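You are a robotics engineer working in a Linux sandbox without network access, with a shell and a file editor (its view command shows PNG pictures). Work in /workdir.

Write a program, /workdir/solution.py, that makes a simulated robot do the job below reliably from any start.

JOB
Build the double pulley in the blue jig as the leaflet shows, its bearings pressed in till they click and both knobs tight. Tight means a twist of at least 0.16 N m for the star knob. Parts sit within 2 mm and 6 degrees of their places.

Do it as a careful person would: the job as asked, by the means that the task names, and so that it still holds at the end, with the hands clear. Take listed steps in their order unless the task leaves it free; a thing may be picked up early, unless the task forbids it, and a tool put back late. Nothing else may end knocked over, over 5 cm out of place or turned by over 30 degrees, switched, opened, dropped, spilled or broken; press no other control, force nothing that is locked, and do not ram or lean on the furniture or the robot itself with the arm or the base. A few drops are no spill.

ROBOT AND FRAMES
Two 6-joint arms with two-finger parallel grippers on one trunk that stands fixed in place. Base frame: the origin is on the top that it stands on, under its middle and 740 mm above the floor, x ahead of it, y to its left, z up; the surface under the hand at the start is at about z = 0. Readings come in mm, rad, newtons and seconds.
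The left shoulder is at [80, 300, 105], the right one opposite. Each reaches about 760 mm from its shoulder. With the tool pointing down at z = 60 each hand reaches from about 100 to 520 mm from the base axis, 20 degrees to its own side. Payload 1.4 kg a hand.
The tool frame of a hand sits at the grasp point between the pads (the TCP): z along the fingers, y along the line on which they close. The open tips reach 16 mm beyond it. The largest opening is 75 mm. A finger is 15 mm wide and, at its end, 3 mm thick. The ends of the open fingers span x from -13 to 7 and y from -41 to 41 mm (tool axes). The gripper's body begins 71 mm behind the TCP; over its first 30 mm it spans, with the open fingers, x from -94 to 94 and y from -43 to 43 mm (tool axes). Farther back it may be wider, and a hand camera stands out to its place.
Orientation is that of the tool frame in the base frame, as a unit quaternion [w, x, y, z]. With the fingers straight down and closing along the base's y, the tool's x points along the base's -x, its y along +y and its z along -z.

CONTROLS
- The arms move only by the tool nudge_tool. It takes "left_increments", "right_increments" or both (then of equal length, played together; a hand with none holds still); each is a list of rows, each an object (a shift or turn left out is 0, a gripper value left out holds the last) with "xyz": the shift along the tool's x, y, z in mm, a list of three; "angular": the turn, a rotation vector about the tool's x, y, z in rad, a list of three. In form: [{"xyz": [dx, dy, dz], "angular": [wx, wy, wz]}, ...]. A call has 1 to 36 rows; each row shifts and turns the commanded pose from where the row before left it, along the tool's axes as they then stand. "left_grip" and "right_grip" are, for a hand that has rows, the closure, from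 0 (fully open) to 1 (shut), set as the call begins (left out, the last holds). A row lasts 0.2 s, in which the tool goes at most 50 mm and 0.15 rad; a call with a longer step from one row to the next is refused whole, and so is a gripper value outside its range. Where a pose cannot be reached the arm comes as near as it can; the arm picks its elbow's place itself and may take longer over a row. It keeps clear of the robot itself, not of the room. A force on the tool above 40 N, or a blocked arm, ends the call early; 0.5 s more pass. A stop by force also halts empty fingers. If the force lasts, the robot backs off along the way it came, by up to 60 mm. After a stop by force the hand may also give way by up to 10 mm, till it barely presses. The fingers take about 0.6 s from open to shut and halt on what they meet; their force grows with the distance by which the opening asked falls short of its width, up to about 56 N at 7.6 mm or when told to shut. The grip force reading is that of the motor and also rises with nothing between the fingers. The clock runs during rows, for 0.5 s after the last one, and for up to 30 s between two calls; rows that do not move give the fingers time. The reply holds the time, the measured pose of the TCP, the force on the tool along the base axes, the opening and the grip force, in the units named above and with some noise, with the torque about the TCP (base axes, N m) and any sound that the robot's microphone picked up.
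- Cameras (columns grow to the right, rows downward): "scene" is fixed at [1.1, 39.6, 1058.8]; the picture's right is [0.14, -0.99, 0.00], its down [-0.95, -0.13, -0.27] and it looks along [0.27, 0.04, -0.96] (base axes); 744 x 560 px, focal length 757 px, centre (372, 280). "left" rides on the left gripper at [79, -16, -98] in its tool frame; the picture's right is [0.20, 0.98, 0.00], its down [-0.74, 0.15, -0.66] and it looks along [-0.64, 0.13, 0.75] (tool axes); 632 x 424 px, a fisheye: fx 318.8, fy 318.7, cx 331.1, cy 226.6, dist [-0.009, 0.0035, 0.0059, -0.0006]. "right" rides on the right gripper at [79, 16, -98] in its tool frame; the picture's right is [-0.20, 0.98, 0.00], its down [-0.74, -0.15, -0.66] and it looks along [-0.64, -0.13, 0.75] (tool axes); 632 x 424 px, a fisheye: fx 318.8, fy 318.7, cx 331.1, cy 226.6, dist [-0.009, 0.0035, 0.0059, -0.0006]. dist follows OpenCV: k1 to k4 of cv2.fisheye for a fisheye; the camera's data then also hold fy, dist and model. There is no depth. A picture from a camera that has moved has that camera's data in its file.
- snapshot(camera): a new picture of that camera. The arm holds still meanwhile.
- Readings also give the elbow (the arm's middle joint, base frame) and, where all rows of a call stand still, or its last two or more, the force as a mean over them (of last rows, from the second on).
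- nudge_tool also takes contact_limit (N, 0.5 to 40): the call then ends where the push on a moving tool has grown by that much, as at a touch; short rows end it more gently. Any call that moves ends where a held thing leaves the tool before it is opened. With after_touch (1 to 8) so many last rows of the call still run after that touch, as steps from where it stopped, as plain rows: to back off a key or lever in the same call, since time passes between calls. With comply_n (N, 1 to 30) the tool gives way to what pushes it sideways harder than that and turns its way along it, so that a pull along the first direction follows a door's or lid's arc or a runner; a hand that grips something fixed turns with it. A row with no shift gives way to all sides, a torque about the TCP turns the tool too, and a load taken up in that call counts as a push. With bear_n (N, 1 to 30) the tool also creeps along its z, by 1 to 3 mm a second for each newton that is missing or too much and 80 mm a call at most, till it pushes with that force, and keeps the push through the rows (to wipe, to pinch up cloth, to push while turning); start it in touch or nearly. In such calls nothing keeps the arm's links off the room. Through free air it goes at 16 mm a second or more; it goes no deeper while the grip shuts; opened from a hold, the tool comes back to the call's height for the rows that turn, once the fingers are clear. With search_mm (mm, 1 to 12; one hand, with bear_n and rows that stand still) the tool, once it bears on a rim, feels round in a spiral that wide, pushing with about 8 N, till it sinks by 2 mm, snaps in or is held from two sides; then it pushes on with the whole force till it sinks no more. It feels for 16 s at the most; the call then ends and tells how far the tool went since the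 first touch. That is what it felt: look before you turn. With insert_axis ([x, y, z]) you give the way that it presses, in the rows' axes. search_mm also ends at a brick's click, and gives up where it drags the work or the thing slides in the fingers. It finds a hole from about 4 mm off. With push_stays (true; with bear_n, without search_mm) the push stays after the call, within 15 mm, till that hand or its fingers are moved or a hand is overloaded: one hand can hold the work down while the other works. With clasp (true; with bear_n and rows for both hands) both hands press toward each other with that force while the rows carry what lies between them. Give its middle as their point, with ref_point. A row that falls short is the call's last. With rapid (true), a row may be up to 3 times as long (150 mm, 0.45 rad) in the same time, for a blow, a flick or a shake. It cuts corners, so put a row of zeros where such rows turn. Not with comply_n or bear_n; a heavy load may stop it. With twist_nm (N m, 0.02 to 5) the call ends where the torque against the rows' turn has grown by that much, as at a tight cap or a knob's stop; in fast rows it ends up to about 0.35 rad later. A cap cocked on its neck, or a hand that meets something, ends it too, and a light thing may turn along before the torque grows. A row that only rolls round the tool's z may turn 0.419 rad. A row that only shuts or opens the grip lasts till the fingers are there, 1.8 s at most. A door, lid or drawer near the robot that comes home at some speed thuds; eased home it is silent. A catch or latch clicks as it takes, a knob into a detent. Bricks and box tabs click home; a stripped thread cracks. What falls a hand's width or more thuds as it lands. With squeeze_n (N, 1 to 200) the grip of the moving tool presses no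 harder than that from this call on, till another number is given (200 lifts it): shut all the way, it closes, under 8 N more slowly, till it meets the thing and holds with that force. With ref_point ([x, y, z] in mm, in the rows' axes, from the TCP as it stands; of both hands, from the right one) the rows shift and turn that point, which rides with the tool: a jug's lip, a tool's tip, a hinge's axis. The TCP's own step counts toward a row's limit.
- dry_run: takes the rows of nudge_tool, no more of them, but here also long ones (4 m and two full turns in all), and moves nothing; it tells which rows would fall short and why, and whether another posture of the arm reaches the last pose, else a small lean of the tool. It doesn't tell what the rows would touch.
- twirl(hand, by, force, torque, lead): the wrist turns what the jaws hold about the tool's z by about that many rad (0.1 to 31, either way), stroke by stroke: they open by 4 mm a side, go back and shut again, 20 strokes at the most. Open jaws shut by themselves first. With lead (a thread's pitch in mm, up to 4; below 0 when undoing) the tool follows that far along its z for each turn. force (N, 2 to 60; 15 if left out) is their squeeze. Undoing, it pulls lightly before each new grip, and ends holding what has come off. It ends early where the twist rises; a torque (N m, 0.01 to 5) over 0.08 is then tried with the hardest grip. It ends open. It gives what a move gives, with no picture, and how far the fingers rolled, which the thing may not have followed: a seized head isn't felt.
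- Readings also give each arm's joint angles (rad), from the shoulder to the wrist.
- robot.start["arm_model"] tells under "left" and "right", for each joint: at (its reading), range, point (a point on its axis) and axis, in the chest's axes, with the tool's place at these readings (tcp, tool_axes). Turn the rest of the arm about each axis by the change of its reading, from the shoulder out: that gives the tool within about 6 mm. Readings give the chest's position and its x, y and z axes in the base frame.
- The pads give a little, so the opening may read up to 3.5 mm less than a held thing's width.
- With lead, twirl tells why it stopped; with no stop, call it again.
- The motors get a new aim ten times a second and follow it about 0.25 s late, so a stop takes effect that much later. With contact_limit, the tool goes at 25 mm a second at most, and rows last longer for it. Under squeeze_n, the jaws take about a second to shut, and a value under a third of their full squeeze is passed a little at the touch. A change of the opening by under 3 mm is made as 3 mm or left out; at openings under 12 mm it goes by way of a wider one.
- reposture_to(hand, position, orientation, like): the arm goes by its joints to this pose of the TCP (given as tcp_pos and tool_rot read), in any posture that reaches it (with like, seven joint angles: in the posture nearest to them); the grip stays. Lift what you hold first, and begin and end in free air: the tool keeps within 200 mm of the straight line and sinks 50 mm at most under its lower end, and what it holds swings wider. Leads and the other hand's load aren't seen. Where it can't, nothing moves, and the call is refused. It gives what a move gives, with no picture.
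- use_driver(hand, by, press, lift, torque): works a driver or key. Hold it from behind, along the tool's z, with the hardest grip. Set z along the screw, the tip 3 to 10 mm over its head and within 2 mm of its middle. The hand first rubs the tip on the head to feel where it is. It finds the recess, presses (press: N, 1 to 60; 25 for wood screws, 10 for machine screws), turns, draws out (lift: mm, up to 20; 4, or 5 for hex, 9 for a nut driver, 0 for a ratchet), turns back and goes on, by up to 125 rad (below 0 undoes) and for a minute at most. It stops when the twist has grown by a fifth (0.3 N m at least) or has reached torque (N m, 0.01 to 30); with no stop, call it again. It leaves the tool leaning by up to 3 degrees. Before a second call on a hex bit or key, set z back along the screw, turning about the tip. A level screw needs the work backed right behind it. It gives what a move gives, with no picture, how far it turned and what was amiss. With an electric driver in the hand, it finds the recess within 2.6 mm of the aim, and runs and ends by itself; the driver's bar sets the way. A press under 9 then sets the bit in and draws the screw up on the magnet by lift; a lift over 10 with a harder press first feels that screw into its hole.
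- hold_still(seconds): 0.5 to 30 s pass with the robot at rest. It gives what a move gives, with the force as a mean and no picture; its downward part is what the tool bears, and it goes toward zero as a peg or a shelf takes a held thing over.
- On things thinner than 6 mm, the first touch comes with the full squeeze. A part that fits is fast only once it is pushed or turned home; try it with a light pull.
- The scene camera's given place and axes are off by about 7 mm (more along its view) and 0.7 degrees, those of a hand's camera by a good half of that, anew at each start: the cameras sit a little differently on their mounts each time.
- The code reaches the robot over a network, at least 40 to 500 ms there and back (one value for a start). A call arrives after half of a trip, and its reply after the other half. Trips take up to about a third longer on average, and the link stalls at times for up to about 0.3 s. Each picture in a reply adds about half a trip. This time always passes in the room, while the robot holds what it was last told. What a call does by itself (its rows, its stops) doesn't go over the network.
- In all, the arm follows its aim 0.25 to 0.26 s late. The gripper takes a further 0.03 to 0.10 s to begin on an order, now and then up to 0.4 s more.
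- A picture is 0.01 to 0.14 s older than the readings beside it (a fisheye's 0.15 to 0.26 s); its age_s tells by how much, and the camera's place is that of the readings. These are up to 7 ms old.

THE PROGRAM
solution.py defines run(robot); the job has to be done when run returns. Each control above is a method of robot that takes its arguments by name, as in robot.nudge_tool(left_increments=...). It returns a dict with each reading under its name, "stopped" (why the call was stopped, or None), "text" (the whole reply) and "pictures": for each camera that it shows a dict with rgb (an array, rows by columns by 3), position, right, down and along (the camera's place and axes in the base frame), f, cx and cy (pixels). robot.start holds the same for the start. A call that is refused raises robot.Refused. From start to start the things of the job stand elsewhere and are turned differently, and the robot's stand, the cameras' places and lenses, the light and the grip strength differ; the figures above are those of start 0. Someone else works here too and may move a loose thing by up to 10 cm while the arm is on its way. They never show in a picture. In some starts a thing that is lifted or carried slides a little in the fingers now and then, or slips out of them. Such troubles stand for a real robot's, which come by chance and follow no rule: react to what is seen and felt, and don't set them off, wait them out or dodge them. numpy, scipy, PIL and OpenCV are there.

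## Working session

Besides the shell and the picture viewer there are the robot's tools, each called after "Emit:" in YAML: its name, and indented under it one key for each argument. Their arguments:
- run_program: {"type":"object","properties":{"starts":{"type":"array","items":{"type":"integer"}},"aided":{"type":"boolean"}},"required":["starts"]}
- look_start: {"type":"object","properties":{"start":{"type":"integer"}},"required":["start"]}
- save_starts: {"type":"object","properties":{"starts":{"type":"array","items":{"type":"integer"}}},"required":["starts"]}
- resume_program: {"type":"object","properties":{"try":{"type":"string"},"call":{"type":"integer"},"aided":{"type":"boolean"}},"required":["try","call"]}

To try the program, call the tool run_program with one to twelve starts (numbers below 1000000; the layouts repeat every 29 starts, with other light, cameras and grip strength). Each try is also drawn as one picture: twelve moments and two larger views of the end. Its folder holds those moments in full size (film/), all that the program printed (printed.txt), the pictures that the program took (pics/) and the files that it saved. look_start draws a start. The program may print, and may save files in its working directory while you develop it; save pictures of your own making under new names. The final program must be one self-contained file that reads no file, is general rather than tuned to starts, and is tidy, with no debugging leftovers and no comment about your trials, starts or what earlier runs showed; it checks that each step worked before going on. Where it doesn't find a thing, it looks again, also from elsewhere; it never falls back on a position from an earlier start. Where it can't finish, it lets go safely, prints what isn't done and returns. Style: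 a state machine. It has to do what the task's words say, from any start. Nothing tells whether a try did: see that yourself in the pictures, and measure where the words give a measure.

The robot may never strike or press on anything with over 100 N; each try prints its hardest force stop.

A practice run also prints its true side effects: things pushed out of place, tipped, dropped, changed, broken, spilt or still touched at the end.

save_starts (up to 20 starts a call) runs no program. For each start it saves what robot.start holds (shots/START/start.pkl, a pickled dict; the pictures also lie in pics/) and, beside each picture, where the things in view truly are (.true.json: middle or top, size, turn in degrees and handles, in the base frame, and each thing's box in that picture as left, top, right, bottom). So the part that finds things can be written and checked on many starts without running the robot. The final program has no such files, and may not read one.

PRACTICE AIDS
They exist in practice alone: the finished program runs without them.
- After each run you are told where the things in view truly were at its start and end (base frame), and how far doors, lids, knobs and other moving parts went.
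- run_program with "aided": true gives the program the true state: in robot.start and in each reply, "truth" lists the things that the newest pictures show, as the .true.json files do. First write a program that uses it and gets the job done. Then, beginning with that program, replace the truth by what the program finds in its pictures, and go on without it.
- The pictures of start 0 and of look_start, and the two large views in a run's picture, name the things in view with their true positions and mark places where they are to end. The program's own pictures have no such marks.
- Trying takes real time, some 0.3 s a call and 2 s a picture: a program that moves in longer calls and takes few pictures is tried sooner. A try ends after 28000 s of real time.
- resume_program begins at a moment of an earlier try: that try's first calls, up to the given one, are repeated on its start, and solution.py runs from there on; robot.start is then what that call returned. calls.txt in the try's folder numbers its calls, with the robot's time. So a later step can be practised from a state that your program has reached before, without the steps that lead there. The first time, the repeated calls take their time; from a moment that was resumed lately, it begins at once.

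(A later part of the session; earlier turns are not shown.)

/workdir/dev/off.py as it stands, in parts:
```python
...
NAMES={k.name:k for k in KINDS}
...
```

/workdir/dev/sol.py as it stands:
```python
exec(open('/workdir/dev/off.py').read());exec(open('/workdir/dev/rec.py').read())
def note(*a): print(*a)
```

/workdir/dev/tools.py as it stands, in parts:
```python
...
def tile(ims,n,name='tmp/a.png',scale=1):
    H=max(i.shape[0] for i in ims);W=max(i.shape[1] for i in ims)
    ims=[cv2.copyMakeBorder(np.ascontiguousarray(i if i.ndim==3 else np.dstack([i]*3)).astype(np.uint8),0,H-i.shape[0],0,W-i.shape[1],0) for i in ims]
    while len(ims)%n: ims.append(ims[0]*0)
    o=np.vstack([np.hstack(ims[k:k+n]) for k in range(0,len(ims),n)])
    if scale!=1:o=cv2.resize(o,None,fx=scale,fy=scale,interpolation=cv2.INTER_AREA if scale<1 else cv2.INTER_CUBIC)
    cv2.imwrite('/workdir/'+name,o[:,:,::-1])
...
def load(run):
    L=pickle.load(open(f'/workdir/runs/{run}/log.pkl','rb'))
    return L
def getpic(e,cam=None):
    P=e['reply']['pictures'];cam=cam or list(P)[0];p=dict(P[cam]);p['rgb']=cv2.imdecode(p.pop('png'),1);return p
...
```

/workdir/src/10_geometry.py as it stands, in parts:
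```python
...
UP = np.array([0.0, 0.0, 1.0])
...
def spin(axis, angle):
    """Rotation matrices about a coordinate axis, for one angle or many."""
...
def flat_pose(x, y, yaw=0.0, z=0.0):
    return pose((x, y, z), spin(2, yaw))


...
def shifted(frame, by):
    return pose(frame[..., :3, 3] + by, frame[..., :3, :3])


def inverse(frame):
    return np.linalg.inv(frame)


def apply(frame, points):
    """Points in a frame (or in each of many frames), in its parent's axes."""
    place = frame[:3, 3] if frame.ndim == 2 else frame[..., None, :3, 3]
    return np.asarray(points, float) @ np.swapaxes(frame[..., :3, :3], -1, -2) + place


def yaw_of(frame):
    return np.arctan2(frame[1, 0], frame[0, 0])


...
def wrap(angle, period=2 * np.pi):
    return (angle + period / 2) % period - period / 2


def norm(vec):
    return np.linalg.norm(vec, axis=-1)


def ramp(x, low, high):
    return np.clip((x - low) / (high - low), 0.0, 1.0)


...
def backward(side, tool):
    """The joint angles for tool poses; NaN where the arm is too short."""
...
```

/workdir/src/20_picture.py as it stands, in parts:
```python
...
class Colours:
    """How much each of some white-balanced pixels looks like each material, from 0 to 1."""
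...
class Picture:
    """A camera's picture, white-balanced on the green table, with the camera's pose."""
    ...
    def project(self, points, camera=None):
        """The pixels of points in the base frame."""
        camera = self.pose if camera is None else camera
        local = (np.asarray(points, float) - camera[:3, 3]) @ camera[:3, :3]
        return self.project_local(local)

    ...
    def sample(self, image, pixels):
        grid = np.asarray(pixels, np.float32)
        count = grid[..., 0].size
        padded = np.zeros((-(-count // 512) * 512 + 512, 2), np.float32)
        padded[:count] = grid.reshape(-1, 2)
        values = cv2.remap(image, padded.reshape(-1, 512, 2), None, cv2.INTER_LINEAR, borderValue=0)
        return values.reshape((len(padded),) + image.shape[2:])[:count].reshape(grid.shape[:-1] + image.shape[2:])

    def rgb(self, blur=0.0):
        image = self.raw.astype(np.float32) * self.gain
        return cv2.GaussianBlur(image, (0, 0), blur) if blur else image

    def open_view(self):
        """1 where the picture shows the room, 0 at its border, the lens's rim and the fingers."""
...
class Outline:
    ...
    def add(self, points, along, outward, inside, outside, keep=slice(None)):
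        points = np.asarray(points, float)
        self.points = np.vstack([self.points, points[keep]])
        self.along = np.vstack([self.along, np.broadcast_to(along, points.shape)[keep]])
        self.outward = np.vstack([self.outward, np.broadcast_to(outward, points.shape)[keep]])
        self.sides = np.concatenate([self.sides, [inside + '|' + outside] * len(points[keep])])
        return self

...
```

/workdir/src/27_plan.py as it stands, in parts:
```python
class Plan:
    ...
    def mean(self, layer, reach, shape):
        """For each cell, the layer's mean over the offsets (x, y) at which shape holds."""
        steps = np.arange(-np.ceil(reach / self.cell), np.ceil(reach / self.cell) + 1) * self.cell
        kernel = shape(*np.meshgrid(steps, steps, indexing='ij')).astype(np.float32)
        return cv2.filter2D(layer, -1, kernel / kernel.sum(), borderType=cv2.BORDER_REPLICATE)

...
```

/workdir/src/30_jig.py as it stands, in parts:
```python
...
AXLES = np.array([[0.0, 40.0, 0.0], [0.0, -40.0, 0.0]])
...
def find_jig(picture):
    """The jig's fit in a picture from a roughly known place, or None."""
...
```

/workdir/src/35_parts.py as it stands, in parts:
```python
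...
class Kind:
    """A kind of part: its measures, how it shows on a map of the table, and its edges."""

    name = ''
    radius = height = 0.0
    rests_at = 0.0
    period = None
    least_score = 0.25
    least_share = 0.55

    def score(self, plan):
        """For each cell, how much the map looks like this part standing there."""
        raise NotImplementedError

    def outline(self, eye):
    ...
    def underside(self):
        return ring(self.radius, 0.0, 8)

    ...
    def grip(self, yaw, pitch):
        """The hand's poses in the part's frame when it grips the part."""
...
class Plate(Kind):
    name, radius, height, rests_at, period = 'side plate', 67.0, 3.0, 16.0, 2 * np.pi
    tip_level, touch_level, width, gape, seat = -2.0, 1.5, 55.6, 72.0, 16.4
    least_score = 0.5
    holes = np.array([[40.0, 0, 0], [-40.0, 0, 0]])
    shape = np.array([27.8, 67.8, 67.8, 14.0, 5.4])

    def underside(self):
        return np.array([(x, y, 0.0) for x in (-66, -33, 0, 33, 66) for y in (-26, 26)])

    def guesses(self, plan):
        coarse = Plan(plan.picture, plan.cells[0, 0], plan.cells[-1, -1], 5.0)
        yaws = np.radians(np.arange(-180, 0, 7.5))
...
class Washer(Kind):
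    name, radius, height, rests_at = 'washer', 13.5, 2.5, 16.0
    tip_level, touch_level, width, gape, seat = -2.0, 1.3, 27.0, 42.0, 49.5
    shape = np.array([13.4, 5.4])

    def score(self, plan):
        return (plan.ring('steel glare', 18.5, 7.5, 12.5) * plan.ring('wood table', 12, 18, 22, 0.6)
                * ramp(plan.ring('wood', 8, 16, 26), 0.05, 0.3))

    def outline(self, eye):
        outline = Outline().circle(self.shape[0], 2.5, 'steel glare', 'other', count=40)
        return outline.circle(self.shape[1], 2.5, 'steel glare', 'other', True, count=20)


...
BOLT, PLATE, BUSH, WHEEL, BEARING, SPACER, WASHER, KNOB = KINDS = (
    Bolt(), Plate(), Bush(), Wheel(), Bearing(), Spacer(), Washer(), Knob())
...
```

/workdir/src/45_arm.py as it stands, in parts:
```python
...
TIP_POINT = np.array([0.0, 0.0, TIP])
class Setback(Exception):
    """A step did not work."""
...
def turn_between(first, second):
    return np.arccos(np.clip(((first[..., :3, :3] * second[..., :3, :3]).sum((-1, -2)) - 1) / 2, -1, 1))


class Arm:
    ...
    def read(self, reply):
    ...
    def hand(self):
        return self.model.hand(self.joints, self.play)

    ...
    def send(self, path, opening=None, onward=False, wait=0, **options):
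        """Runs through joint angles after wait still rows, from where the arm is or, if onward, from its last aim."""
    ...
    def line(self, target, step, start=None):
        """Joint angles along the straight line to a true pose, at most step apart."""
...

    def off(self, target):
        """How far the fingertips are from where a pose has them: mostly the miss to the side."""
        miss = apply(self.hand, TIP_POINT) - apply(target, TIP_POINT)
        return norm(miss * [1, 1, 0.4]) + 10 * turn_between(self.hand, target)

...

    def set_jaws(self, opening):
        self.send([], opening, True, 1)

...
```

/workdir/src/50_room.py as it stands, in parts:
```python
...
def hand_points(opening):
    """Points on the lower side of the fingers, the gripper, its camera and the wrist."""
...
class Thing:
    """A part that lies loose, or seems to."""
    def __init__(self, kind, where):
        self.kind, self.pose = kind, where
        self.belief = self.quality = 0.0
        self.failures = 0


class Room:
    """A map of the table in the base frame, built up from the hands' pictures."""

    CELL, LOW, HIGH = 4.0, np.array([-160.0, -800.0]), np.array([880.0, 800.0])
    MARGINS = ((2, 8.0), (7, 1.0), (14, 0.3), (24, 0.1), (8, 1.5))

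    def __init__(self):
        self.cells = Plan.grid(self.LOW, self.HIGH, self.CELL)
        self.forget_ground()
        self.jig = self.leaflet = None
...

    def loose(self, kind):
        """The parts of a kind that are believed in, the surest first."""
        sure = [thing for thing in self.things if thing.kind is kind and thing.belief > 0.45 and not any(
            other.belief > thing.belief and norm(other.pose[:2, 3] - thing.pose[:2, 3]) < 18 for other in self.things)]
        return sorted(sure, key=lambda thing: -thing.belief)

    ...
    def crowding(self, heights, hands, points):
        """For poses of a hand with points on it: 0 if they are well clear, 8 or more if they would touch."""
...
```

View /workdir/start0/pics/000_scene.png

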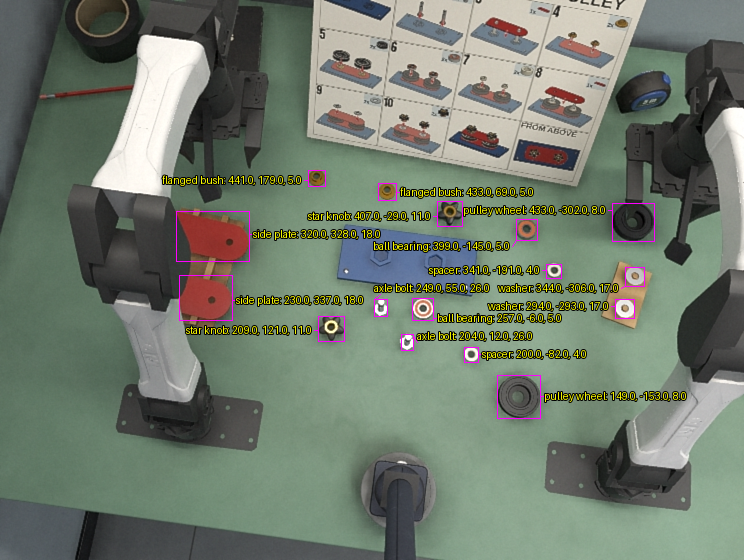

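```bash
cd /workdir && sed -n '/^RESUME/,$p' runs/011_start7/solution.py; echo ------; sed -n '/^RESUME/,$p' runs/015_start7/solution.py | head -60; echo -----; grep -n -i -E "slip|slid|left the" runs/*/notes.txt runs/*/printed.txt | head -20
```

```text
RESUME=['010_start7', '480']
OFFS=(0,)
def press(w,arm,axle):
    jig=w.room.jig
    yaws=YAWS;hands=jig@pose(AXLES[axle]+(38+TIP)*UP,tool_rot(yaws))
    cost=w.strain(arm,hands,35,w.room.heights(open_axles=(axle,)),hand_points(17))+0.05*turn_between(hands,arm.hand)
    local=inverse(jig)@hands[cost.argmin()]
    w.make_way_for(arm);w.fly(arm,w.above(arm,jig@local),17)
    arm.move(shifted(jig@local,28*UP),1.5)
    jig=w.see_jig(arm.look())
    arm.move(shifted(jig@local,27*UP),0.8,8,4)
    arm.move(shifted(jig@local,12*UP),1,8,2,contact_limit=8)
    for k in range(6):
        arm.send(arm.line(shifted(jig@local,(arm.hand[2,3]-(jig@local)[2,3]-4)*UP),2),contact_limit=30)
        note('press',arm.hand[:3,3]-(jig@local)[:3,3],arm.force,arm.stopped is not None,np.degrees(to_rotvec((inverse(jig@local)@arm.hand)[:3,:3])))
        if arm.force[2]>28: break
    arm.look();note(truths('ball bearing','pulley wheel'))
    w.rise(arm);arm.look();note(truths('ball bearing','pulley wheel'))
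def run(robot):
    global REC
    watchdog(1200);robot=REC=Recorder(robot,int(RESUME[1]))
    try:
        w=restore(f'/workdir/runs/{RESUME[0]}/ck_{RESUME[1]}.pkl');w.__class__=Handling
        press(w,w.arms[0],0)
        w.do(BEARING,1)
        press(w,w.arms[1],1)
        checkpoint(w,'pressed')
        for kind,axle in ((SPACER,0),(SPACER,1),(PLATE,0),(WASHER,0),(WASHER,1)):
            w.do(kind,axle)
    except BaseException: print(_tb.format_exc()[-300:])
    robot.save()
------
RESUME=['013_start7', '697']
def run(robot):
    global REC
    watchdog(900);robot=REC=Recorder(robot,int(RESUME[1]))
    try:
        w=restore('/workdir/runs/012_start7/ck_682.pkl');w.__class__=Handling
        arm=w.arms[0];arm.read(robot.start);arm.aim=arm.tool;arm.play[1]=-1
        axis=w.room.jig@pose(AXLES[0]);h0=arm.hand;now=0
        def rep(l):
            note(l,round(now,2),np.degrees(wrap(yaw_of(arm.hand)-yaw_of(h0))),arm.hand[:3,3]-h0[:3,3],arm.force,arm.torque,arm.opening,arm.reply_force)
        for k in range(16):
            now-=.04 if k<8 else .07
            arm.send(arm.model.joints(axis@pose(rot=spin(2,now))@inverse(axis)@h0,(0,-1)),onward=True);rep('more')
            if k%4==3: arm.look();note(truths('star knob')[:1])
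            if abs(arm.torque[2])>2.5 or 'crack' in arm.text: break
        arm.send(arm.joints,onward=True);rep('relax')
        arm.set_jaws(50);arm.load=None;w.rise(arm);arm.look();note(truths('star knob','washer','axle bolt','side plate'))
    except BaseException: print(_tb.format_exc()[-300:])
    robot.save()
-----
runs/007_start0/notes.txt:12:[51]   robot: nudge_tool stopped in row 4 (left hand): the held thing left the tool; the commanded pose is now the measured one stopped in row 4 (left hand): the held thing left the tool; the commanded pose is now the measured one
runs/008_start7/notes.txt:115:[186]   robot: nudge_tool stopped in row 3 (left hand): the held thing left the tool; the commanded pose is now the measured one stopped in row 3 (left hand): the held thing left the tool; the commanded pose is now the measured one
```

```bash
cd /workdir && cat runs/011_start7/notes.txt | cut -c1-220 | head -120; cat tmp/show.py
```

```text
[480] fly left [0.   0.08 0.16 0.24]
[483] jig [17 16  6 15] [ 0.36 -0.35 -0.02] [-0.06  0.1  -0.02]
[486] press [0.55 0.85 8.98] [ 3.  -1.   1.7] False [-0.21  0.09 -0.01]
[487] press [0.69 0.56 5.06] [-0.1 -0.5  1. ] False [-0.21  0.08 -0.24]
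[488] press [-1.4  -0.65  1.48] [1.7 1.1 2.8] False [ 0.02 -0.19  0.34]
[489] press [-1.59 -0.55  0.66] [-0.7  1.8 10.1] False [-0.01  0.17  0.09]
[490]   robot: nudge_tool heard: snap
[490] press [-1.57 -0.53 -0.88] [ 1.2  0.2 18.6] False [ 0.1   0.83 -0.05]
[491] press [-2.36 -0.19 -2.07] [ 1.3  3.  25.7] False [0.24 0.76 0.05]
[492] [('pulley', [328.0, 85.0, 30.0], [22.0, 39.0], -37.0, 0), ('pulley', [328.0, 164.0, 30.0], [22.0, 38.0], -156.0, 0), ('ball b', [328.0, 164.0, 33.0], [28.0, 38.0], -11.0, 0), ('ball b', [571.0, -105.0, 5.0], [0.0, 
[494] [('pulley', [328.0, 85.0, 30.0], [22.0, 38.0], -37.0, 0), ('pulley', [328.0, 164.0, 30.0], [22.0, 38.0], -156.0, 0), ('ball b', [328.0, 164.0, 34.0], [29.0, 39.0], -11.0, 0), ('ball b', [571.0, -105.0, 5.0], [0.0, 
[494] DO ball bearing 1 right [ inf 2.55] [ 540.64 -125.23]
[495] fly left [0.   0.08 0.16 0.24]
[496] fly right [0.1  0.18 0.26 0.34]
[498] look_at ball bearing 0.9 0.61 [ 4.74 -0.69 -0.82] 0.0
[499] near off [-0.03  0.2   1.6 ]
[500] look_at ball bearing 0.93 0.78 [ 1.44  2.11 -2.92] 0.0
[502] grasp off [0.16 0.48 0.14] [3.1 0.3 0.5]
[503] gripped 28.9 16.3 [-0.33 -0.24 -0.89] [ 0.3 -0.2  0.1]
[505] in hand 0.67 0.61 [ 2.08 -0.2   0.98] [0.22 0.23] [ 6.45 -0.17 19.47] 28.9 [('ball b', [328.0, 164.0, 34.0], [29.0, 39.0], -11.0, 0), ('ball b', [569.0, -106.0, 94.0], [88.0, 99.0], -59.0, 0)]
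[505] CHECKPOINT picked
[505] fly right [9.4  9.48 0.26 0.34]
[508] in hand 0.73 0.62 [0.06 0.01 0.07] [-0.01 -0.26] [ 6.33 -0.16 19.47] 28.9 [('ball b', [328.0, 164.0, 34.0], [29.0, 39.0], -11.0, 0), ('ball b', [328.0, 87.0, 74.0], [69.0, 80.0], -62.0, 1)]
[508] jig [ 6 19  9  8] [-0.71  0.24 -0.84] [ 0.18  0.21 -0.1 ]
[514] TOL 0 [0.29 0.72 3.17] [-0.41 -0.24 -5.93] [-1.7 -1.7 -0.3] False
[515] in hand 0.65 0.58 [ 0.08  0.01 -0.02] [-0.04 -0.32] [ 6.25 -0.15 19.56] 28.9 [('ball b', [328.0, 164.0, 34.0], [29.0, 39.0], -11.0, 0), ('ball b', [328.0, 85.0, 60.0], [55.0, 66.0], -62.0, 0)]
[516]   robot: nudge_tool stopped in row 6 (right hand): contact
[516] down [ 0.45  0.28 35.65] [-1.6 -1.9  1.5] True
[517] [('ball b', [328.0, 165.0, 34.0], [28.0, 39.0], -11.0, 0), ('ball b', [328.0, 86.0, 41.0], [36.0, 46.0], -63.0, 0)]
[520] jig [ 6 18  6  8] [-1.36  0.34 -0.29] [0.17 0.17 0.  ]
[520] placed 0.78 [ -0.12 -39.81  28.63] [('ball b', [328.0, 165.0, 34.0], [29.0, 39.0], -11.0, 0), ('ball b', [328.0, 86.0, 35.0], [30.0, 40.0], -66.0, 0)]
[520] CHECKPOINT placed
[520] fly right [0.   0.08 0.16 0.24]
[523] jig [24 11 24 24] [-0.59  0.6   0.25] [0.01 0.35 0.19]
[527] press [ 0.12 -0.09  8.59] [4.6 5.5 1.2] False [0.12 0.09 0.18]
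[528] press [-0.64  0.37  4.98] [-0.1  0.6  1. ] False [-0.11 -0.   -0.17]
[529] press [-0.04 -0.59  1.49] [1.3 4.  3. ] False [ 0.1  -0.14 -0.18]
[530] press [ 0.38 -0.99  0.2 ] [1.3 2.9 8.4] False [-0.09  0.22 -0.05]
[531] press [ 0.28 -0.68 -0.4 ] [-0.3  0.1  9.1] False [-0.07  0.45  0.07]
[532] press [-0.31 -0.75 -1.5 ] [-1.8  0.5 14.2] False [-0.08  0.33  0.1 ]
[533] [('pulley', [328.0, 86.0, 30.0], [22.0, 38.0], -39.0, 0), ('pulley', [328.0, 165.0, 30.0], [22.0, 39.0], -155.0, 0), ('ball b', [328.0, 165.0, 34.0], [28.0, 39.0], -11.0, 0), ('ball b', [328.0, 86.0, 34.0], [29.0, 
[535] [('pulley', [328.0, 86.0, 30.0], [22.0, 38.0], -39.0, 0), ('pulley', [328.0, 165.0, 30.0], [22.0, 38.0], -155.0, 0), ('ball b', [328.0, 165.0, 34.0], [29.0, 39.0], -11.0, 0), ('ball b', [328.0, 86.0, 35.0], [30.0, 
[535] CHECKPOINT pressed
[535] DO spacer 0 left [0.1  1.25 0.   1.25] [ 298.06 -100.85]
[536] fly right [0.   0.08 0.16 0.24]
[537] fly left [0.   0.08 0.16 0.24]
[539] look_at spacer 0.97 0.9 [-0.51  1.53  0.04] 0.0
[540] near off [ 0.2   1.93 -2.05]
[541] look_at spacer 0.73 0.6 [ 1.2  -0.34  0.09] 0.0
[544] grasp off [ 0.3   0.15 -1.13] [ 0.6 -0.9  0. ]
[545] gripped 19.4 17.2 [-0.38 -0.12  1.4 ] [ 2.8 -6.7  0.4]
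[547] in hand 0.14 0.11 [-1.35  0.09 -0.16] [0.01 0.1 ] [ 1.03  0.09 17.03] 19.4 [('spacer', [321.0, -95.0, 85.0], [80.0, 90.0], 98.0, 4), ('spacer', [119.0, 26.0, 4.0], [0.0, 8.0], -2.0, 0)]
[547] CHECKPOINT picked
[547] fly left [0.   0.08 0.16 0.24]
[550] in hand 0.02 0.02 [-0.45 -0.   -0.08] [ 0.   -0.01] [ 1.48  0.09 17.11] 19.4 [('spacer', [326.0, 165.0, 71.0], [67.0, 75.0], 125.0, 0), ('spacer', [119.0, 26.0, 4.0], [0.0, 8.0], -2.0, 0)]
[550] jig [24 12  8 24] [ 1.07 -0.73  0.69] [0.19 0.15 0.02]
[556] TOL 0 [-0.02 -0.02  2.31] [ 0.11  0.73 -4.93] [ 1.  -0.7  1.6] False
[557] in hand 0.05 0.04 [-0.07 -0.01 -0.02] [ 0. -0.] [ 1.54  0.07 17.13] 19.4 [('spacer', [327.0, 164.0, 61.0], [56.0, 65.0], 125.0, 0), ('spacer', [119.0, 26.0, 4.0], [0.0, 8.0], -2.0, 0)]
[558]   robot: nudge_tool stopped in row 5 (left hand): contact
[558] down [ 0.62  0.52 38.15] [-1.8  1.5 -0.6] True
[559] [('spacer', [327.0, 164.0, 43.0], [39.0, 47.0], 125.0, 0), ('spacer', [119.0, 26.0, 4.0], [0.0, 8.0], -2.0, 0)]
[562] jig [24 15 10 24] [ 0.36 -0.83  0.85] [ 0.28  0.24 -0.  ]
[562] placed 0.62 [-0.24 40.37 37.98] [('spacer', [327.0, 164.0, 43.0], [39.0, 47.0], 125.0, 0), ('spacer', [119.0, 26.0, 4.0], [0.0, 8.0], -2.0, 0)]
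[562] CHECKPOINT placed
[562] DO spacer 1 left [0.1 0.3] [103.98  31.74]
[562] fly left [0.   0.08 0.16 0.24]
[564] look_at spacer 1.0 0.89 [-1.4   0.44  0.16] 0.0
[565] near off [-0.36  0.59  1.11]
[566] look_at spacer 0.87 0.71 [ 0.78 -0.21  0.25] 0.0
[567] grasp off [-0.04 -0.06 -0.24] [ 0.  -0.9  5.9]
[568] gripped 19.0 17.6 [-1.03 -0.06  0.2 ] [-0.3 -1.4  2.6]
[570] in hand 0.14 0.13 [ 0.03 -0.    0.01] [-0.    0.04] [ 0.06 -0.   17.75] 19.0 [('spacer', [327.0, 164.0, 43.0], [39.0, 47.0], 125.0, 0), ('spacer', [118.0, 25.0, 84.0], [80.0, 88.0], -1.0, 0)]
[570] CHECKPOINT picked
[570] fly left [0.   0.08 0.16 0.24]
[573] in hand 0.34 0.27 [-0.07  0.08 -0.02] [-0.    0.07] [ 0.13  0.07 17.77] 19.0 [('spacer', [327.0, 164.0, 43.0], [39.0, 47.0], 125.0, 0), ('spacer', [327.0, 87.0, 72.0], [68.0, 76.0], -4.0, 1)]
[573] jig [ 0 17  7 18] [ 0.14 -0.71 -0.01] [-0.06  0.02 -0.1 ]
[579] TOL 0 [-0.34 -0.53  1.77] [ 0.48  0.27 -5.95] [ 0.6 -1.3  0.6] False
[580] in hand 0.36 0.29 [-0.02  0.03 -0.04] [-0.    0.08] [ 0.17  0.1  17.81] 19.0 [('spacer', [327.0, 164.0, 43.0], [39.0, 47.0], 124.0, 0), ('spacer', [327.0, 85.0, 61.0], [57.0, 65.0], -4.0, 1)]
[581]   robot: nudge_tool stopped in row 5 (left hand): contact
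[581] down [ 0.62  0.76 37.94] [-1.1  0.1  0.4] True
[582] [('spacer', [327.0, 164.0, 43.0], [38.0, 47.0], 124.0, 0), ('spacer', [327.0, 85.0, 44.0], [40.0, 48.0], -4.0, 1)]
[585] jig [ 0 17 18 17] [-0.11  0.    0.54] [-0.04  0.13  0.05]
[585] placed 0.57 [  0.2  -39.57  38.7 ] [('spacer', [327.0, 164.0, 43.0], [39.0, 47.0], 124.0, 0), ('spacer', [328.0, 85.0, 44.0], [40.0, 48.0], -4.0, 0)]
[585] CHECKPOINT placed
[585] DO side plate 0 left [0.4 inf] [310.62 410.43]
[585] fly left [0.   0.08 0.16 0.24]
[587] look_at side plate 1.0 0.87 [ 0.81  0.55 -0.  ] -0.1
[588] near off [ 1.28 -0.36  2.18]
[589] look_at side plate 0.99 0.79 [ 0.16  0.31 -0.17] 0.09
[590] grasp off [-0.49  0.    0.17] [-0.1 -0.2  1.6]
[591] gripped 55.8 17.7 [ 0.44  0.18 -0.51] [1.3 0.  0.1]
[593] in hand 1.0 0.87 [ 0.2  -0.22  0.55] [-0.13  0.59  0.07] [-0.3  -0.22 13.62] 55.8 [('side p', [327.0, 125.0, 18.0], [16.0, 19.0], -90.0, 0), ('side p', [305.0, 414.0, 85.0], [84.0, 87.0], -72.0, 0)]
[593] CHECKPOINT picked
[593] fly left [0.   0.08 0.16 0.24]
[596] in hand 0.96 0.81 [-0.12 -0.04  0.1 ] [-0.04 -0.03  0.04] [-0.18 -0.26 13.51] 55.8 [('side p', [327.0, 125.0, 18.0], [16.0, 19.0], -90.0, 0), ('side p', [327.0, 125.0, 68.0], [66.0, 70.0], -90.0, 0)]
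[596] jig [ 0 13  0  5] [0.63 0.   0.17] [-0. -0. -0.]
[602] TOL 0 [0.65 0.31 2.33] [ 0.17  0.46 -6.1 ] [ 0.4 -0.2 -1.7] False
[603] in hand 0.94 0.82 [-0.01  0.02  0.11] [-0.08  0.    0.03] [-0.17 -0.25 13.4 ] 55.8 [('side p', [327.0, 125.0, 18.0], [16.0, 19.0], -90.0, 0), ('side p', [328.0, 125.0, 57.0], [55.0, 59.0], -90.0, 0)]
[604]   robot: nudge_tool stopped in row 4 (left hand): contact
[604] down [ 0.46  1.02 46.37] [-2.   1.8  0.7] True
[605] [('side p', [327.0, 125.0, 18.0], [16.0, 19.0], -90.0, 0), ('side p', [328.0, 125.0, 49.0], [46.0, 51.0], -90.0, 1)]
[608] jig [ 0 16  5  8] [ 0.46 -0.29  0.61] [0.   0.04 0.02]
[608] placed 0.31 [-1.45  0.18 20.59] [('side p', [327.0, 125.0, 18.0], [16.0, 19.0], -90.0, 0), ('side p', [328.0, 125.0, 49.0], [46.0, 51.0], -90.0, 1)]
[608] CHECKPOINT placed
[608] DO washer 0 right [3.25 1.19  inf 1.19] [ 264.72 -284.84]
[608] fly left [0.   0.08 0.16 0.24]
[609] fly right [0.   0.08 0.16 0.24]
[611] look_at washer 0.88 0.83 [-1.62  0.71 -0.09] 0.0
[612] near off [ 1.45  0.06 -0.03]
[613] look_at washer 1.0 0.85 [-0.11  0.34 -0.56] 0.0
[616] grasp off [ 0.42  0.09 -0.1 ] [ 2.2 -0.7  0.5]
[617] gripped 26.9 17.3 [ 0.19 -0.    0.  ] [ 0.2 -0.4  1.1]
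[619] in hand 0.85 0.73 [ 0.15  0.12 -0.3 ] [-0.06  1.13] [ 3.01  0.12 15.47] 26.5 [('washer', [297.0, -283.0, 85.0], [84.0, 87.0], -69.0, 0), ('washer', [346.0, -265.0, 17.0], [16.0, 19.0], -70.0, 0)]
[619] CHECKPOINT picked
[619] fly right [0.   0.08 0.16 0.24]
[622] in hand 0.79 0.71 [ 0.01 -0.07 -0.06] [-0.01  0.  ] [ 3.02  0.05 15.53] 26.5 [('washer', [329.0, 166.0, 66.0], [64.0, 67.0], -12.0, 1), ('washer', [346.0, -265.0, 17.0], [16.0, 19.0], -70.0, 0)]
[622] jig [ 9 12  0  3] [-0.09  0.42  0.04] [ 0.04  0.05 -0.01]
[627] TOL 0 [0.35 0.38 2.09] [ 0.2  -0.72 -4.17] [1.7 4.5 5.6] False
[628] in hand 0.19 0.14 [-0.33 -0.08 -0.19] [-0.02  0.27] [ 3.4  -0.03 15.57] 26.5 [('washer', [329.0, 166.0, 59.0], [48.0, 70.0], -14.0, 38), ('washer', [346.0, -265.0, 17.0], [16.0, 19.0], -70.0, 0)]
[629]   robot: nudge_tool stopped in row 3 (right hand): contact
exec(open('/workdir/dev/sol.py').read())
def show(items,box=45,s=2):
    ims=[]
    for run,ns in items:
        L={e['n']:e for e in load(run)}
        for n in ns:
            e=L[n];p=Picture(getpic(e));t=e['tags'];o=cv2.resize(p.raw,None,fx=s,fy=s,interpolation=cv2.INTER_CUBIC);c=np.array([300,250])
            if 'fit' in t:
                k=NAMES[t['kind']];ol=k.outline(inverse(t['fit'])[:3,3]);px=p.project_local(apply(t['fit'],ol.points));c=px.mean(0)
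                for u in px: cv2.circle(o,tuple(int(a) for a in ((u+.5)*s-.5)*16),14,(255,255,0),-1,cv2.LINE_AA,4)
            h=box*s;c=np.clip((c*s).astype(int),0,[o.shape[1],o.shape[0]]);o=cv2.copyMakeBorder(o,h,h,h,h,0)[c[1]:c[1]+2*h,c[0]:c[0]+2*h].copy()
            cv2.putText(o,str(n),(3,14),0,.5,(255,255,255));ims.append(o)
    return ims
if __name__=='__main__':
    tile(show([('008_start7',[57,60,65]),('010_start7',[149,152,198,429,480]),('011_start7',[547,550,573,622,628,646,658])],60,2),5)
```

```bash
cd /workdir && ls shots/7 shots/7/pics; python3 -c "
import json,glob
for s in (0,7,12):
    f=sorted(glob.glob(f'shots/{s}/pics/*scene*.true.json'))[0]
    T=json.load(open(f));T=T if isinstance(T,list) else T.get('things',T)
    seen=set()
    for t in T:
        if t['name'] not in seen and (s==0 or t['name'] not in ('axle bolt','side plate','flanged bush','pulley wheel','ball bearing','spacer','washer','star knob')): print(s,{k:v for k,v in t.items() if k not in('box','handles')});seen.add(t['name'])
"; sed -n 108,120p runs/008_start7/notes.txt | cut -c1-250; cat runs/007_start0/notes.txt | cut -c1-250
```

```text
shots/7:
pics
start.pkl

shots/7/pics:
000_left.json
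000_left.png
000_left.true.json
000_right.json
000_right.png
000_right.true.json
000_scene.json
000_scene.png
000_scene.true.json
0 {'name': 'side plate', 'centre': [230.0, 337.0, 18.0], 'size': [134.0, 56.0, 3.0], 'yaw': -96.0, 'tilt': 0, 'foot_top_z': [16.0, 19.0]}
0 {'name': 'axle bolt', 'centre': [249.0, 55.0, 26.0], 'size': [17.0, 20.0, 51.0], 'yaw': -92.0, 'tilt': 0, 'foot_top_z': [0.0, 51.0]}
0 {'name': 'flanged bush', 'centre': [433.0, 69.0, 5.0], 'size': [26.0, 26.0, 9.0], 'yaw': 40.0, 'tilt': 0, 'foot_top_z': [0.0, 9.0]}
0 {'name': 'pulley wheel', 'centre': [149.0, -153.0, 8.0], 'size': [58.0, 58.0, 16.0], 'yaw': 150.0, 'tilt': 0, 'foot_top_z': [0.0, 16.0]}
0 {'name': 'spacer', 'centre': [341.0, -191.0, 4.0], 'size': [20.0, 20.0, 8.0], 'yaw': 0.0, 'tilt': 0, 'foot_top_z': [0.0, 8.0]}
0 {'name': 'washer', 'centre': [294.0, -293.0, 17.0], 'size': [27.0, 27.0, 2.0], 'yaw': -104.0, 'tilt': 0, 'foot_top_z': [16.0, 19.0]}
0 {'name': 'ball bearing', 'centre': [257.0, -6.0, 5.0], 'size': [29.0, 29.0, 10.0], 'yaw': -35.0, 'tilt': 0, 'foot_top_z': [0.0, 10.0]}
0 {'name': 'star knob', 'centre': [209.0, 121.0, 11.0], 'size': [35.0, 37.0, 21.0], 'yaw': -172.0, 'tilt': 0, 'foot_top_z': [0.0, 21.0]}
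[179] DO flanged bush 1 left [0.4  1.64] [432.17 121.68]
[179] fly left [0.   0.08 0.16 0.24]
[181] look_at flanged bush 0.95 0.8 [ 0.27  1.31 -0.26] 0.0
[182] near off [-0.92 -0.38  0.3 ]
[183] look_at flanged bush 0.8 0.69 [ 0.6   0.06 -0.63] 0.0
[184] grasp off [ 0.22 -0.04 -0.17] [ 0.4 -0.4  0. ]
[185] gripped 25.2 16.3 [-0.57  1.14 -1.59] [0.  0.  0.2]
[186]   robot: nudge_tool stopped in row 3 (left hand): the held thing left the tool; the commanded pose is now the measured one stopped in row 3 (left hand): the held thing left the tool; the commanded pose is now the measured one
[39] DO axle bolt 0 left [0.  0.2 0.  0.2] [235.15  56.1 ]
[39] fly right [0.   0.08 0.16 0.24]
[40] fly left [0.   0.08 0.16 0.24]
[42] look_at axle bolt 0.91 0.8 [-0.11 -1.36  0.05] -2.83
[43] near off [ 1.1   0.52 -0.3 ]
[44] look_at axle bolt 0.77 0.6 [1.03 0.23 0.41] 1.09
[46] grasp off [ 0.34  0.21 -0.44] [-1.3  0.8  0.4]
[47] gripped 8.6 32.6 [ 0.42  0.13 -0.3 ] [ 0.6 -0.3 -0.4]
[49] in hand 0.77 0.64 [-1.1  -0.3  -0.18] [-0.25  0.02 -0.85] [ 1.26 -0.4  32.75] 8.6 [('axle b', [250.0, 55.0, 105.0], [79.0, 131.0], -92.0, 0), ('axle b', [204.0, 12.0, 26.0], [0.0, 51.0], 99.0, 0)]
[49] CHECKPOINT picked
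[49] fly left [0.   0.08 0.16 0.24]
[51]   robot: nudge_tool stopped in row 4 (left hand): the held thing left the tool; the commanded pose is now the measured one stopped in row 4 (left hand): the held thing left the tool; the commanded pose is now the measured one
```

```bash
cd /workdir && cat > tmp/t.py <<'E'
exec(open('/workdir/dev/sol.py').read())
L={e['n']:e for e in load('011_start7')}
tile([getpic(L[n])['rgb'] for n in (587,589,611,613)],2)
E
python3 tmp/t.py
```

```text
(no output)
```

View /workdir/tmp/a.png

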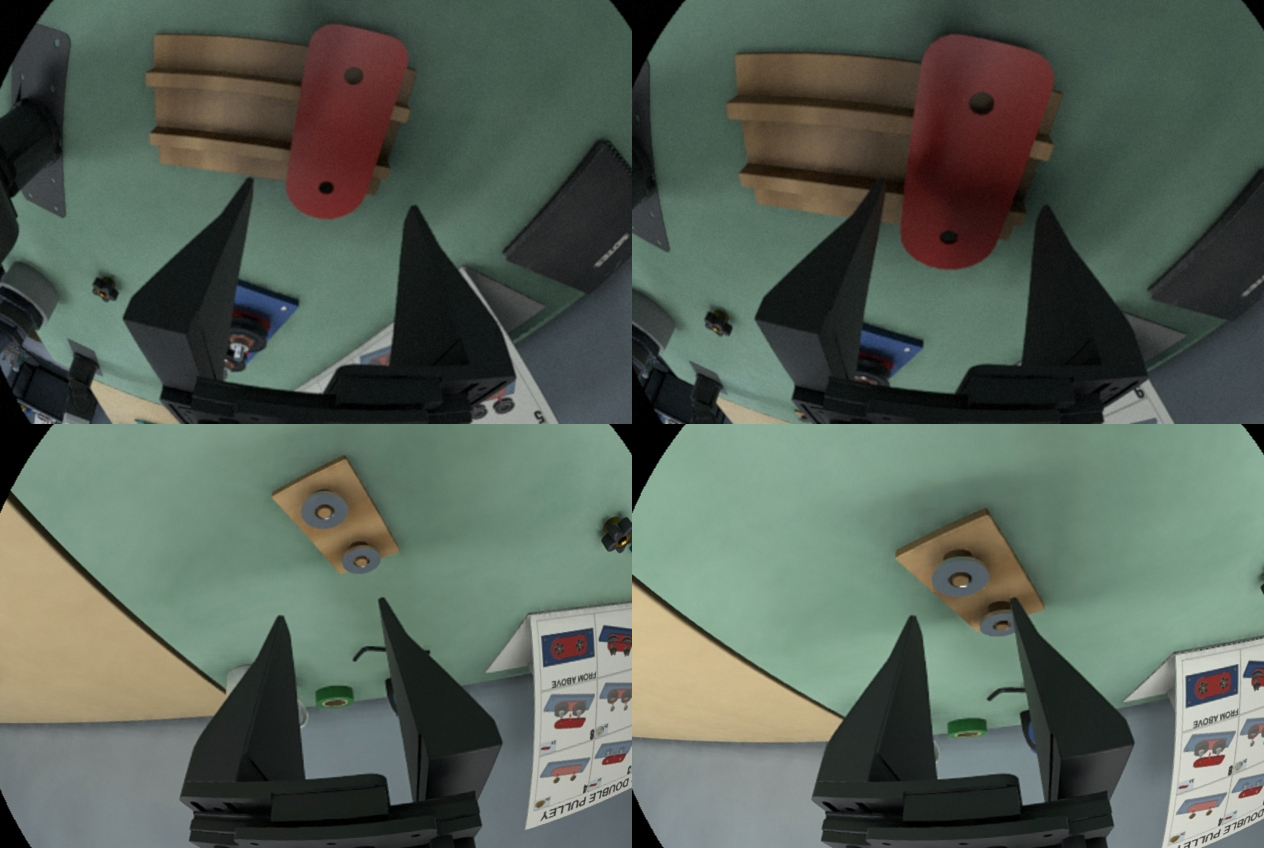

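```bash
cd /workdir && cp -r src tmp/src_old && python3 - <<'E'
import re
p='src/45_arm.py';s=open(p).read()
a=s.index("    def off(self, target):");b=s.index("    def set_jaws(self, opening):")
s=s[:a]+'''    def miss(self, target):
        """Where the fingertips are, from where a pose has them."""
        return apply(self.hand, TIP_POINT) - apply(target, TIP_POINT)

    def move(self, target, aside=2.0, high=3.0, step=10.0, tries=4, opening=None):
        """Goes straight through free air to a true pose, and corrects till it is that near."""
        for attempt in range(tries):
            miss = self.miss(target)
            if opening is None and norm(miss[:2]) + 8 * turn_between(self.hand, target) < aside and abs(miss[2]) < high:
                break
            self.send(self.line(target, step), opening)
            opening = None
            if self.stopped:
                raise Setback('the %s arm was stopped on its way' % self.side)

    @property
    def aimed(self):
        return self.model.hand(backward(self.side, self.aim), self.play)

    def push(self, target, step=4.0, **options):
        """Shifts the aim straight to a true pose; what is in the way bears the soft joints' force."""
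        self.send(self.line(target, step, self.aimed), onward=True, **options)

    def sink(self, target, stride=3.2):
        """Lowers the hand to a pose in strides and stops where something bears it; True if it does."""
        height = self.aimed[2, 3] - target[2, 3]
        for height in np.linspace(height, 0, max(int(np.ceil(height / stride)), 1) + 1)[1:]:
            before = self.hand[2, 3]
            self.push(shifted(target, height * UP), stride / 2)
            if self.stopped or (self.lag() > 2.4 and before - self.hand[2, 3] < 0.5 * stride):
                return True
        return False

    def lag(self):
        return self.hand[2, 3] - self.aimed[2, 3]

    def ease(self, lift=0.0):
        """Takes the push off what the hand bears on."""
        self.push(shifted(self.aimed, (self.lag() + lift) * UP))

'''+s[b:]
open(p,'w').write(s)

p='src/35_parts.py';s=open(p).read()
s=re.sub(r"tip_level, touch_level, width, gape, seat = (.*), [\d.]+\n",r"tip_level, touch_level, width, gape = \1\n",s)
s=s.replace("    rests_at = 0.0\n    period","    rests_at = floor = 0.0\n    period")
s=s.replace("""    least_score = 0.5
    holes""","""    least_score, floor = 0.5, None
    holes""")
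s=s.replace("-2.0, 1.3, 27.0, 42.0\n","-2.0, 1.3, 27.0, 37.0\n    floor = 4.0\n")
open(p,'w').write(s)

p='src/50_room.py';s=open(p).read()
s=s.replace('''    def loose(self, kind):''','''    def drop_ghosts(self, picture):
        """Forgets the loose parts in whose places a picture shows bare table."""
        table, view = Colours(picture.rgb(0.8))['table'].astype(np.float32), picture.open_view()
        for thing in list(self.things):
            pixels = picture.project(apply(thing.pose, thing.kind.underside() * 0.7 + min(thing.kind.height, 6) * UP))
            if (norm(thing.pose[:3, 3] - picture.pose[:3, 3]) < 330 and picture.sample(view, pixels).min() > 0.9
                    and picture.sample(table, pixels).mean() > 0.6):
                note('ghost', thing.kind.name, thing.pose[:2, 3])
                self.things.remove(thing)

    def loose(self, kind):''')
open(p,'w').write(s)
E
cat > src/70_handling.py <<'E'
# ----------------------------------------------------------------------------
# The leaflet's steps, and which hand takes what in which grip.
# ----------------------------------------------------------------------------

BOLT_TOP = 61.0
YAWS = np.radians(np.arange(0, 360, 6))
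PITCHES = np.array([-0.3, -0.15, 0.0, 0.1, 0.2, 0.3, 0.4, 0.5, 0.6, 0.7])
STROKE = np.radians(216)


def turned(yaws):
    return pose(rot=spin(2, yaws))


class Seat:
    """A part's place in the jig: its axles, its underside's level, and the levels at which it can catch on the way."""

    def __init__(self, kind, axles, level, catches):
        self.kind, self.axles, self.level, self.catches = kind, axles, level, catches
        self.turns = YAWS[::{BOLT: 10, PLATE: 60}.get(kind, 1)]
        self.name = kind.name + {(0,): ' on the left', (1,): ' on the right'}.get(axles, '')

    def pose(self, level):
        """In the jig's frame; the plates lie across both axles, their round ends to the right."""
        return flat_pose(*AXLES[list(self.axles), :2].mean(0), -np.pi / 2 * (self.kind is PLATE), level)


def leaflet_steps():
    steps = ((BOLT, 10.0, 16.4), (PLATE, 16.4, BOLT_TOP), (BUSH, 19.4, BOLT_TOP), (WHEEL, 22.4, BOLT_TOP, 28.4),
             (BEARING, 28.5, BOLT_TOP), (SPACER, 38.5, BOLT_TOP), (PLATE, 46.5, BOLT_TOP), (WASHER, 49.5, BOLT_TOP),
             (KNOB, 52.5, BOLT_TOP))
    return [[Seat(kind, axles, level, catches) for axles in ([(0, 1)] if kind is PLATE else [(0,), (1,)])]
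            for kind, level, *catches in steps]


class Move:
    """A hand's grip on a loose part, for a seat; with relay, the part first goes to a better place on the table."""

    def __init__(self, cost, arm, thing, grip, seat, relay):
        self.cost, self.arm, self.thing, self.grip, self.seat, self.relay = cost, arm, thing, grip, seat, relay


class Planner(Workplace):
    RELAY_COST = 2.5

    def strain(self, arm, hands, lift, heights, points):
        """The cost of coming straight down by lift to these poses of a hand."""
        shape, hands = hands.shape[:-2], hands.reshape(-1, 4, 4)
        room = np.minimum(arm.room(hands), arm.room(shifted(hands, lift * UP)))
        cost = np.where(room > 0.04, 0.6 * ramp(-room, -0.2, -0.04), np.inf)
        able = np.isfinite(cost)
        cost[able] += self.room.crowding(heights, hands[able], points)
        return cost.reshape(shape)

    @staticmethod
    def grips(kind):
        """All grips on a kind of part by pitch and yaw, and what each costs of itself."""
        pitch, yaw = np.meshgrid(PITCHES, YAWS, indexing='ij')
        fits = np.arange(len(YAWS)) % {PLATE: 30, KNOB: 6}.get(kind, 1) == 0
        cost = 5 * pitch ** 2 + np.where(pitch < 0, 0.3 if kind is PLATE else np.inf, 0) + np.where(fits, 0, np.inf)
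        return kind.grip(yaw, pitch), cost

    def pick_costs(self, arm, thing, grips):
        kind = thing.kind
        lowest = shifted(thing.pose @ grips, 0 if kind.floor is None else (kind.floor - kind.rests_at - kind.tip_level + 2) * UP)
        return self.strain(arm, lowest, 25 + max(kind.tip_level, 0), self.room.heights(thing), hand_points(kind.gape))

    def seat_strain(self, arm, seat, grips):
        """The cost of putting a part on in these grips, turned as its seat is."""
        lift = seat.catches[0] - seat.level + (36 if seat.kind is BOLT else 10)
        return self.strain(arm, self.room.jig @ seat.pose(seat.level) @ grips, lift,
                           self.room.heights(open_axles=seat.axles), hand_points(seat.kind.width + 10))

    def seat_costs(self, arm, seat, grips):
        """For grips by pitch and yaw, the cost of putting the part on with its best turn."""
        cost = self.seat_strain(arm, seat, grips)
        if seat.kind is KNOB:
            upright = (PITCHES == 0) & (np.isfinite(cost).sum(1) * YAWS[1] >= STROKE / 1.5)
            cost = np.where(upright[:, None], cost + 3 * ramp(-np.isfinite(cost).sum(1, keepdims=True) * YAWS[1], -STROKE, 0), np.inf)
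        return np.min([np.roll(cost, shift, 1) for shift in range(0, len(YAWS), len(YAWS) // len(seat.turns))], 0)

    def best_move(self, seats):
        """The cheapest way to fill one of the seats, bearing in mind the other; None if no part is within reach."""
        kind = seats[0].kind
        grips, own = self.grips(kind)
        things = self.room.loose(kind)[:2]
        placing = {(arm, seat): self.seat_costs(arm, seat, grips) for arm in self.arms for seat in seats}
        best = {}
        for thing in things:
            for arm in self.arms:
                picking = own + self.pick_costs(arm, thing, grips) + thing.penalty(grips)
                for seat in seats:
                    for relay, cost in ((False, picking + placing[arm, seat]), (True, picking + self.RELAY_COST + 4 * thing.relays)):
                        if cost.min() < best.get((thing, seat), Move(np.inf, *[None] * 5)).cost:
                            best[thing, seat] = Move(cost.min(), arm, thing, grips.reshape(-1, 4, 4)[cost.argmin()], seat, relay)

        def in_all(move):
            rest = [other.cost for other in best.values() if other.thing is not move.thing and other.seat is not move.seat]
            return 1.01 * move.cost + min(rest, default=0.0)

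        return min(best.values(), key=in_all, default=None)

    def free_spot(self, arm, seat):
        """The pose on the table for the held part from which it will best reach its seat."""
        room, kind = self.room, arm.load.kind
        heights = room.heights()
        clear = (room.bare > 0.6 * room.seen) & (room.seen > 0.5) & (heights[0] == 0) & (heights[-1] == 0)
        space = cv2.distanceTransform(clear.astype(np.uint8), cv2.DIST_L2, 5)[::4, ::4] * room.CELL - kind.radius
        cells = room.cells[::4, ::4]
        distance = norm(cells - (room.jig @ seat.pose(0))[:2, 3])
        rank = np.where(space > 14, distance / 400 + ramp(-space, -45, -14), np.inf).ravel()
        chosen = np.argsort(rank)[:150]
        spots = pose(np.column_stack([cells.reshape(-1, 2)[chosen], 0 * chosen]))[:, None] @ turned(YAWS[::5])
        setting = self.strain(arm, spots @ inverse(arm.load.pose), 25, heights, hand_points(kind.gape))
        grips, own = self.grips(kind)
        upright, onward = np.flatnonzero(PITCHES == 0)[0], np.inf
        for other in self.arms:
            placing = (own + self.seat_costs(other, seat, grips))[upright].min()
            picking = self.strain(other, spots[:, :1] @ grips[upright, ::5], 25, heights, hand_points(kind.gape))
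            onward = np.minimum(onward, np.sort(picking, 1)[:, 2] + placing)
        cost = setting + (np.minimum(onward, 5) + rank[chosen])[:, None]
        if not np.isfinite(cost.min()):
            raise Setback('no free place for the ' + kind.name)
        note('spot', cost.min(), spots.reshape(-1, 4, 4)[cost.argmin(), :2, 3])
        return spots.reshape(-1, 4, 4)[cost.argmin()]


E
python3 - <<'E'
p='/workdir/src/50_room.py';s=open(p).read()
s=s.replace('''        self.failures = 0
''','''        self.failed_grips, self.relays = [], 0

    def penalty(self, grips):
        """What speaks against grips for being like those that failed."""
        return sum(1.5 * ramp(-turn_between(grips, failed), -0.8, 0) for failed in self.failed_grips)
''')
open(p,'w').write(s)
E
cat > tmp/feas.py <<'E'
exec(open('/workdir/dev/sol.py').read())
def note(*a): pass
import time
def scene(s):
    st=pickle.load(open(f'/workdir/shots/{s}/start.pkl','rb'))
    class R: start=st
    w=Planner(R());T=[]
    for f in glob.glob(f'/workdir/shots/{s}/pics/*.true.json'):
        J=json.load(open(f));J=J if isinstance(J,list) else J['things']
        for t in J:
            if t['name'] in NAMES and not any(o['name']==t['name'] and norm(np.subtract(o['centre'],t['centre']))<5 for o in T): T.append(t)
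    f=find_jig(Picture(st['pictures']['scene']))
    if f is None: return None
    w.room.jig=flat_pose(*f.pose[:2,3],wrap(yaw_of(f.pose),np.pi));w.room.leaflet=w.room.jig@flat_pose(170,0)
    for t in T:
        k=NAMES[t['name']];th=Thing(k,flat_pose(*t['centre'][:2],np.radians(t['yaw']),k.rests_at));th.belief=1;w.room.things.append(th)
    return w
for s in range(29):
    w=scene(s)
    if w is None: print(s,'no jig');continue
    out=[];t0=time.time()
    for seats in leaflet_steps():
        while seats:
            m=w.best_move(seats)
            if m is None: out.append(seats[0].kind.name[-4:]+'?');break
            p=np.arccos(-m.grip[2,2])
            if m.relay or m.cost>1.5: out.append(f"{m.thing.kind.name[-5:]}{m.seat.axles[0]}:{m.arm.side[0]}{'R' if m.relay else ''} {m.cost:.1f} p{p:.1f}")
            w.room.things.remove(m.thing);seats.remove(m.seat);w.room.built.append(Thing(m.seat.kind,w.room.jig@m.seat.pose(m.seat.level)))
    print(s,w.room.jig[:2,3].round(),round(time.time()-t0,1),' | '.join(out))
E
python3 tmp/feas.py
```

```text
0 [338.  34.] 7.4 
1 [319.  23.] 7.3 pacer0:r 1.6 p0.5
2 no jig
3 [316. -74.] 7.2 
4 [358.  58.] 7.6  knob1:l 9.4 p0.0
5 no jig
6 [316.  20.] 7.5 
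7 [329. 120.] 7.6 aring1:r 10.2 p0.4
8 [278. -13.] 7.4 pacer1:l 9.4 p0.0
9 [336. -83.] 7.6 
10 [356.  29.] 7.7 
11 [333. 112.] 7.6 pacer1:r 9.6 p0.2 |  knob1:rR 4.2 p0.5
12 [330.  75.] 7.8  knob1:rR 2.5 p0.0
13 [331.  12.] 7.9 
14 [313.  34.] 7.8 
15 [315. 149.] 7.7  knob1:rR 2.5 p0.0
16 [326. 127.] 7.7  knob1:rR 2.5 p0.0
17 [354. 125.] 7.7 
18 [335.  31.] 7.7 
19 [332. -85.] 6.8 sher?
20 [335.  35.] 7.7 
21 [323.  84.] 7.7 plate0:l 1.5 p0.3 |  knob1:rR 2.8 p0.2
22 [339. 119.] 7.6 
23 [354. 123.] 7.0 bolt? |  knob1:rR 2.5 p0.0
24 [329. 130.] 7.6  bush1:l 9.4 p0.0 |  knob1:rR 2.5 p0.0
25 [288. -22.] 7.7 
26 [320. 126.] 7.6  bush1:l 1.6 p0.2 |  knob1:rR 3.0 p0.3
27 [ 310. -167.] 7.9 plate0:l 1.7 p0.4
28 [321.  36.] 8.0  knob0:lR 3.1 p0.2
```

```bash
cd /workdir && cat > tmp/t.py <<'E'
exec(open('/workdir/tmp/feas.py').read().split('for s in range(29)')[0])
for s,k in ((4,KNOB),(7,BEARING),(8,SPACER),(11,SPACER),(24,BUSH)):
    w=scene(s);g,own=w.grips(k)
    for t in w.room.loose(k):
        print(s,k.name,t.pose[:2,3],'jig frame',apply(inverse(w.room.jig),t.pose[:3,3]),[round(float((own+w.pick_costs(a,t,g)).min()),1) for a in w.arms],[(o.kind.name[-5:],round(float(norm(o.pose[:2,3]-t.pose[:2,3])))) for o in w.room.things if o is not t and norm(o.pose[:2,3]-t.pose[:2,3])<70])
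E
python3 tmp/t.py; grep -h "leaflet" runs/*/notes.txt | head
```

```text
4 star knob [411. 145.] jig frame [54.85 85.95  0.  ] [0.6, 2.7] []
4 star knob [406.  57.] jig frame [48.37 -1.96  0.  ] [9.4, 9.8] []
7 ball bearing [ 213. -176.] jig frame [-115.73 -296.47    0.  ] [0.4, 0.0] []
7 ball bearing [ 571. -105.] jig frame [ 242.26 -225.42    0.  ] [inf, 10.2] []
8 spacer [ 254. -382.] jig frame [ -26.21 -369.37    0.  ] [inf, 0.0] [('asher', 62)]
8 spacer [439.  44.] jig frame [160.87  55.72   0.  ] [9.4, 9.8] []
11 spacer [242.  86.] jig frame [-90.95 -25.97   0.  ] [0.0, 0.0] [(' bush', 64)]
11 spacer [ 138. -289.] jig frame [-196.98 -400.4     0.  ] [11.2, 9.4] []
24 flanged bush [245. 316.] jig frame [-82.23 186.51   0.  ] [0.0, inf] []
24 flanged bush [517. 350.] jig frame [190.15 217.36   0.  ] [9.4, inf] []
[39] jig [312.15  21.07] -0.06 leaflet 0.91 [472. -20.] -0.11
[39] jig [317.06 120.61] -0.05 leaflet 0.89 [472. 132.] -0.05
```

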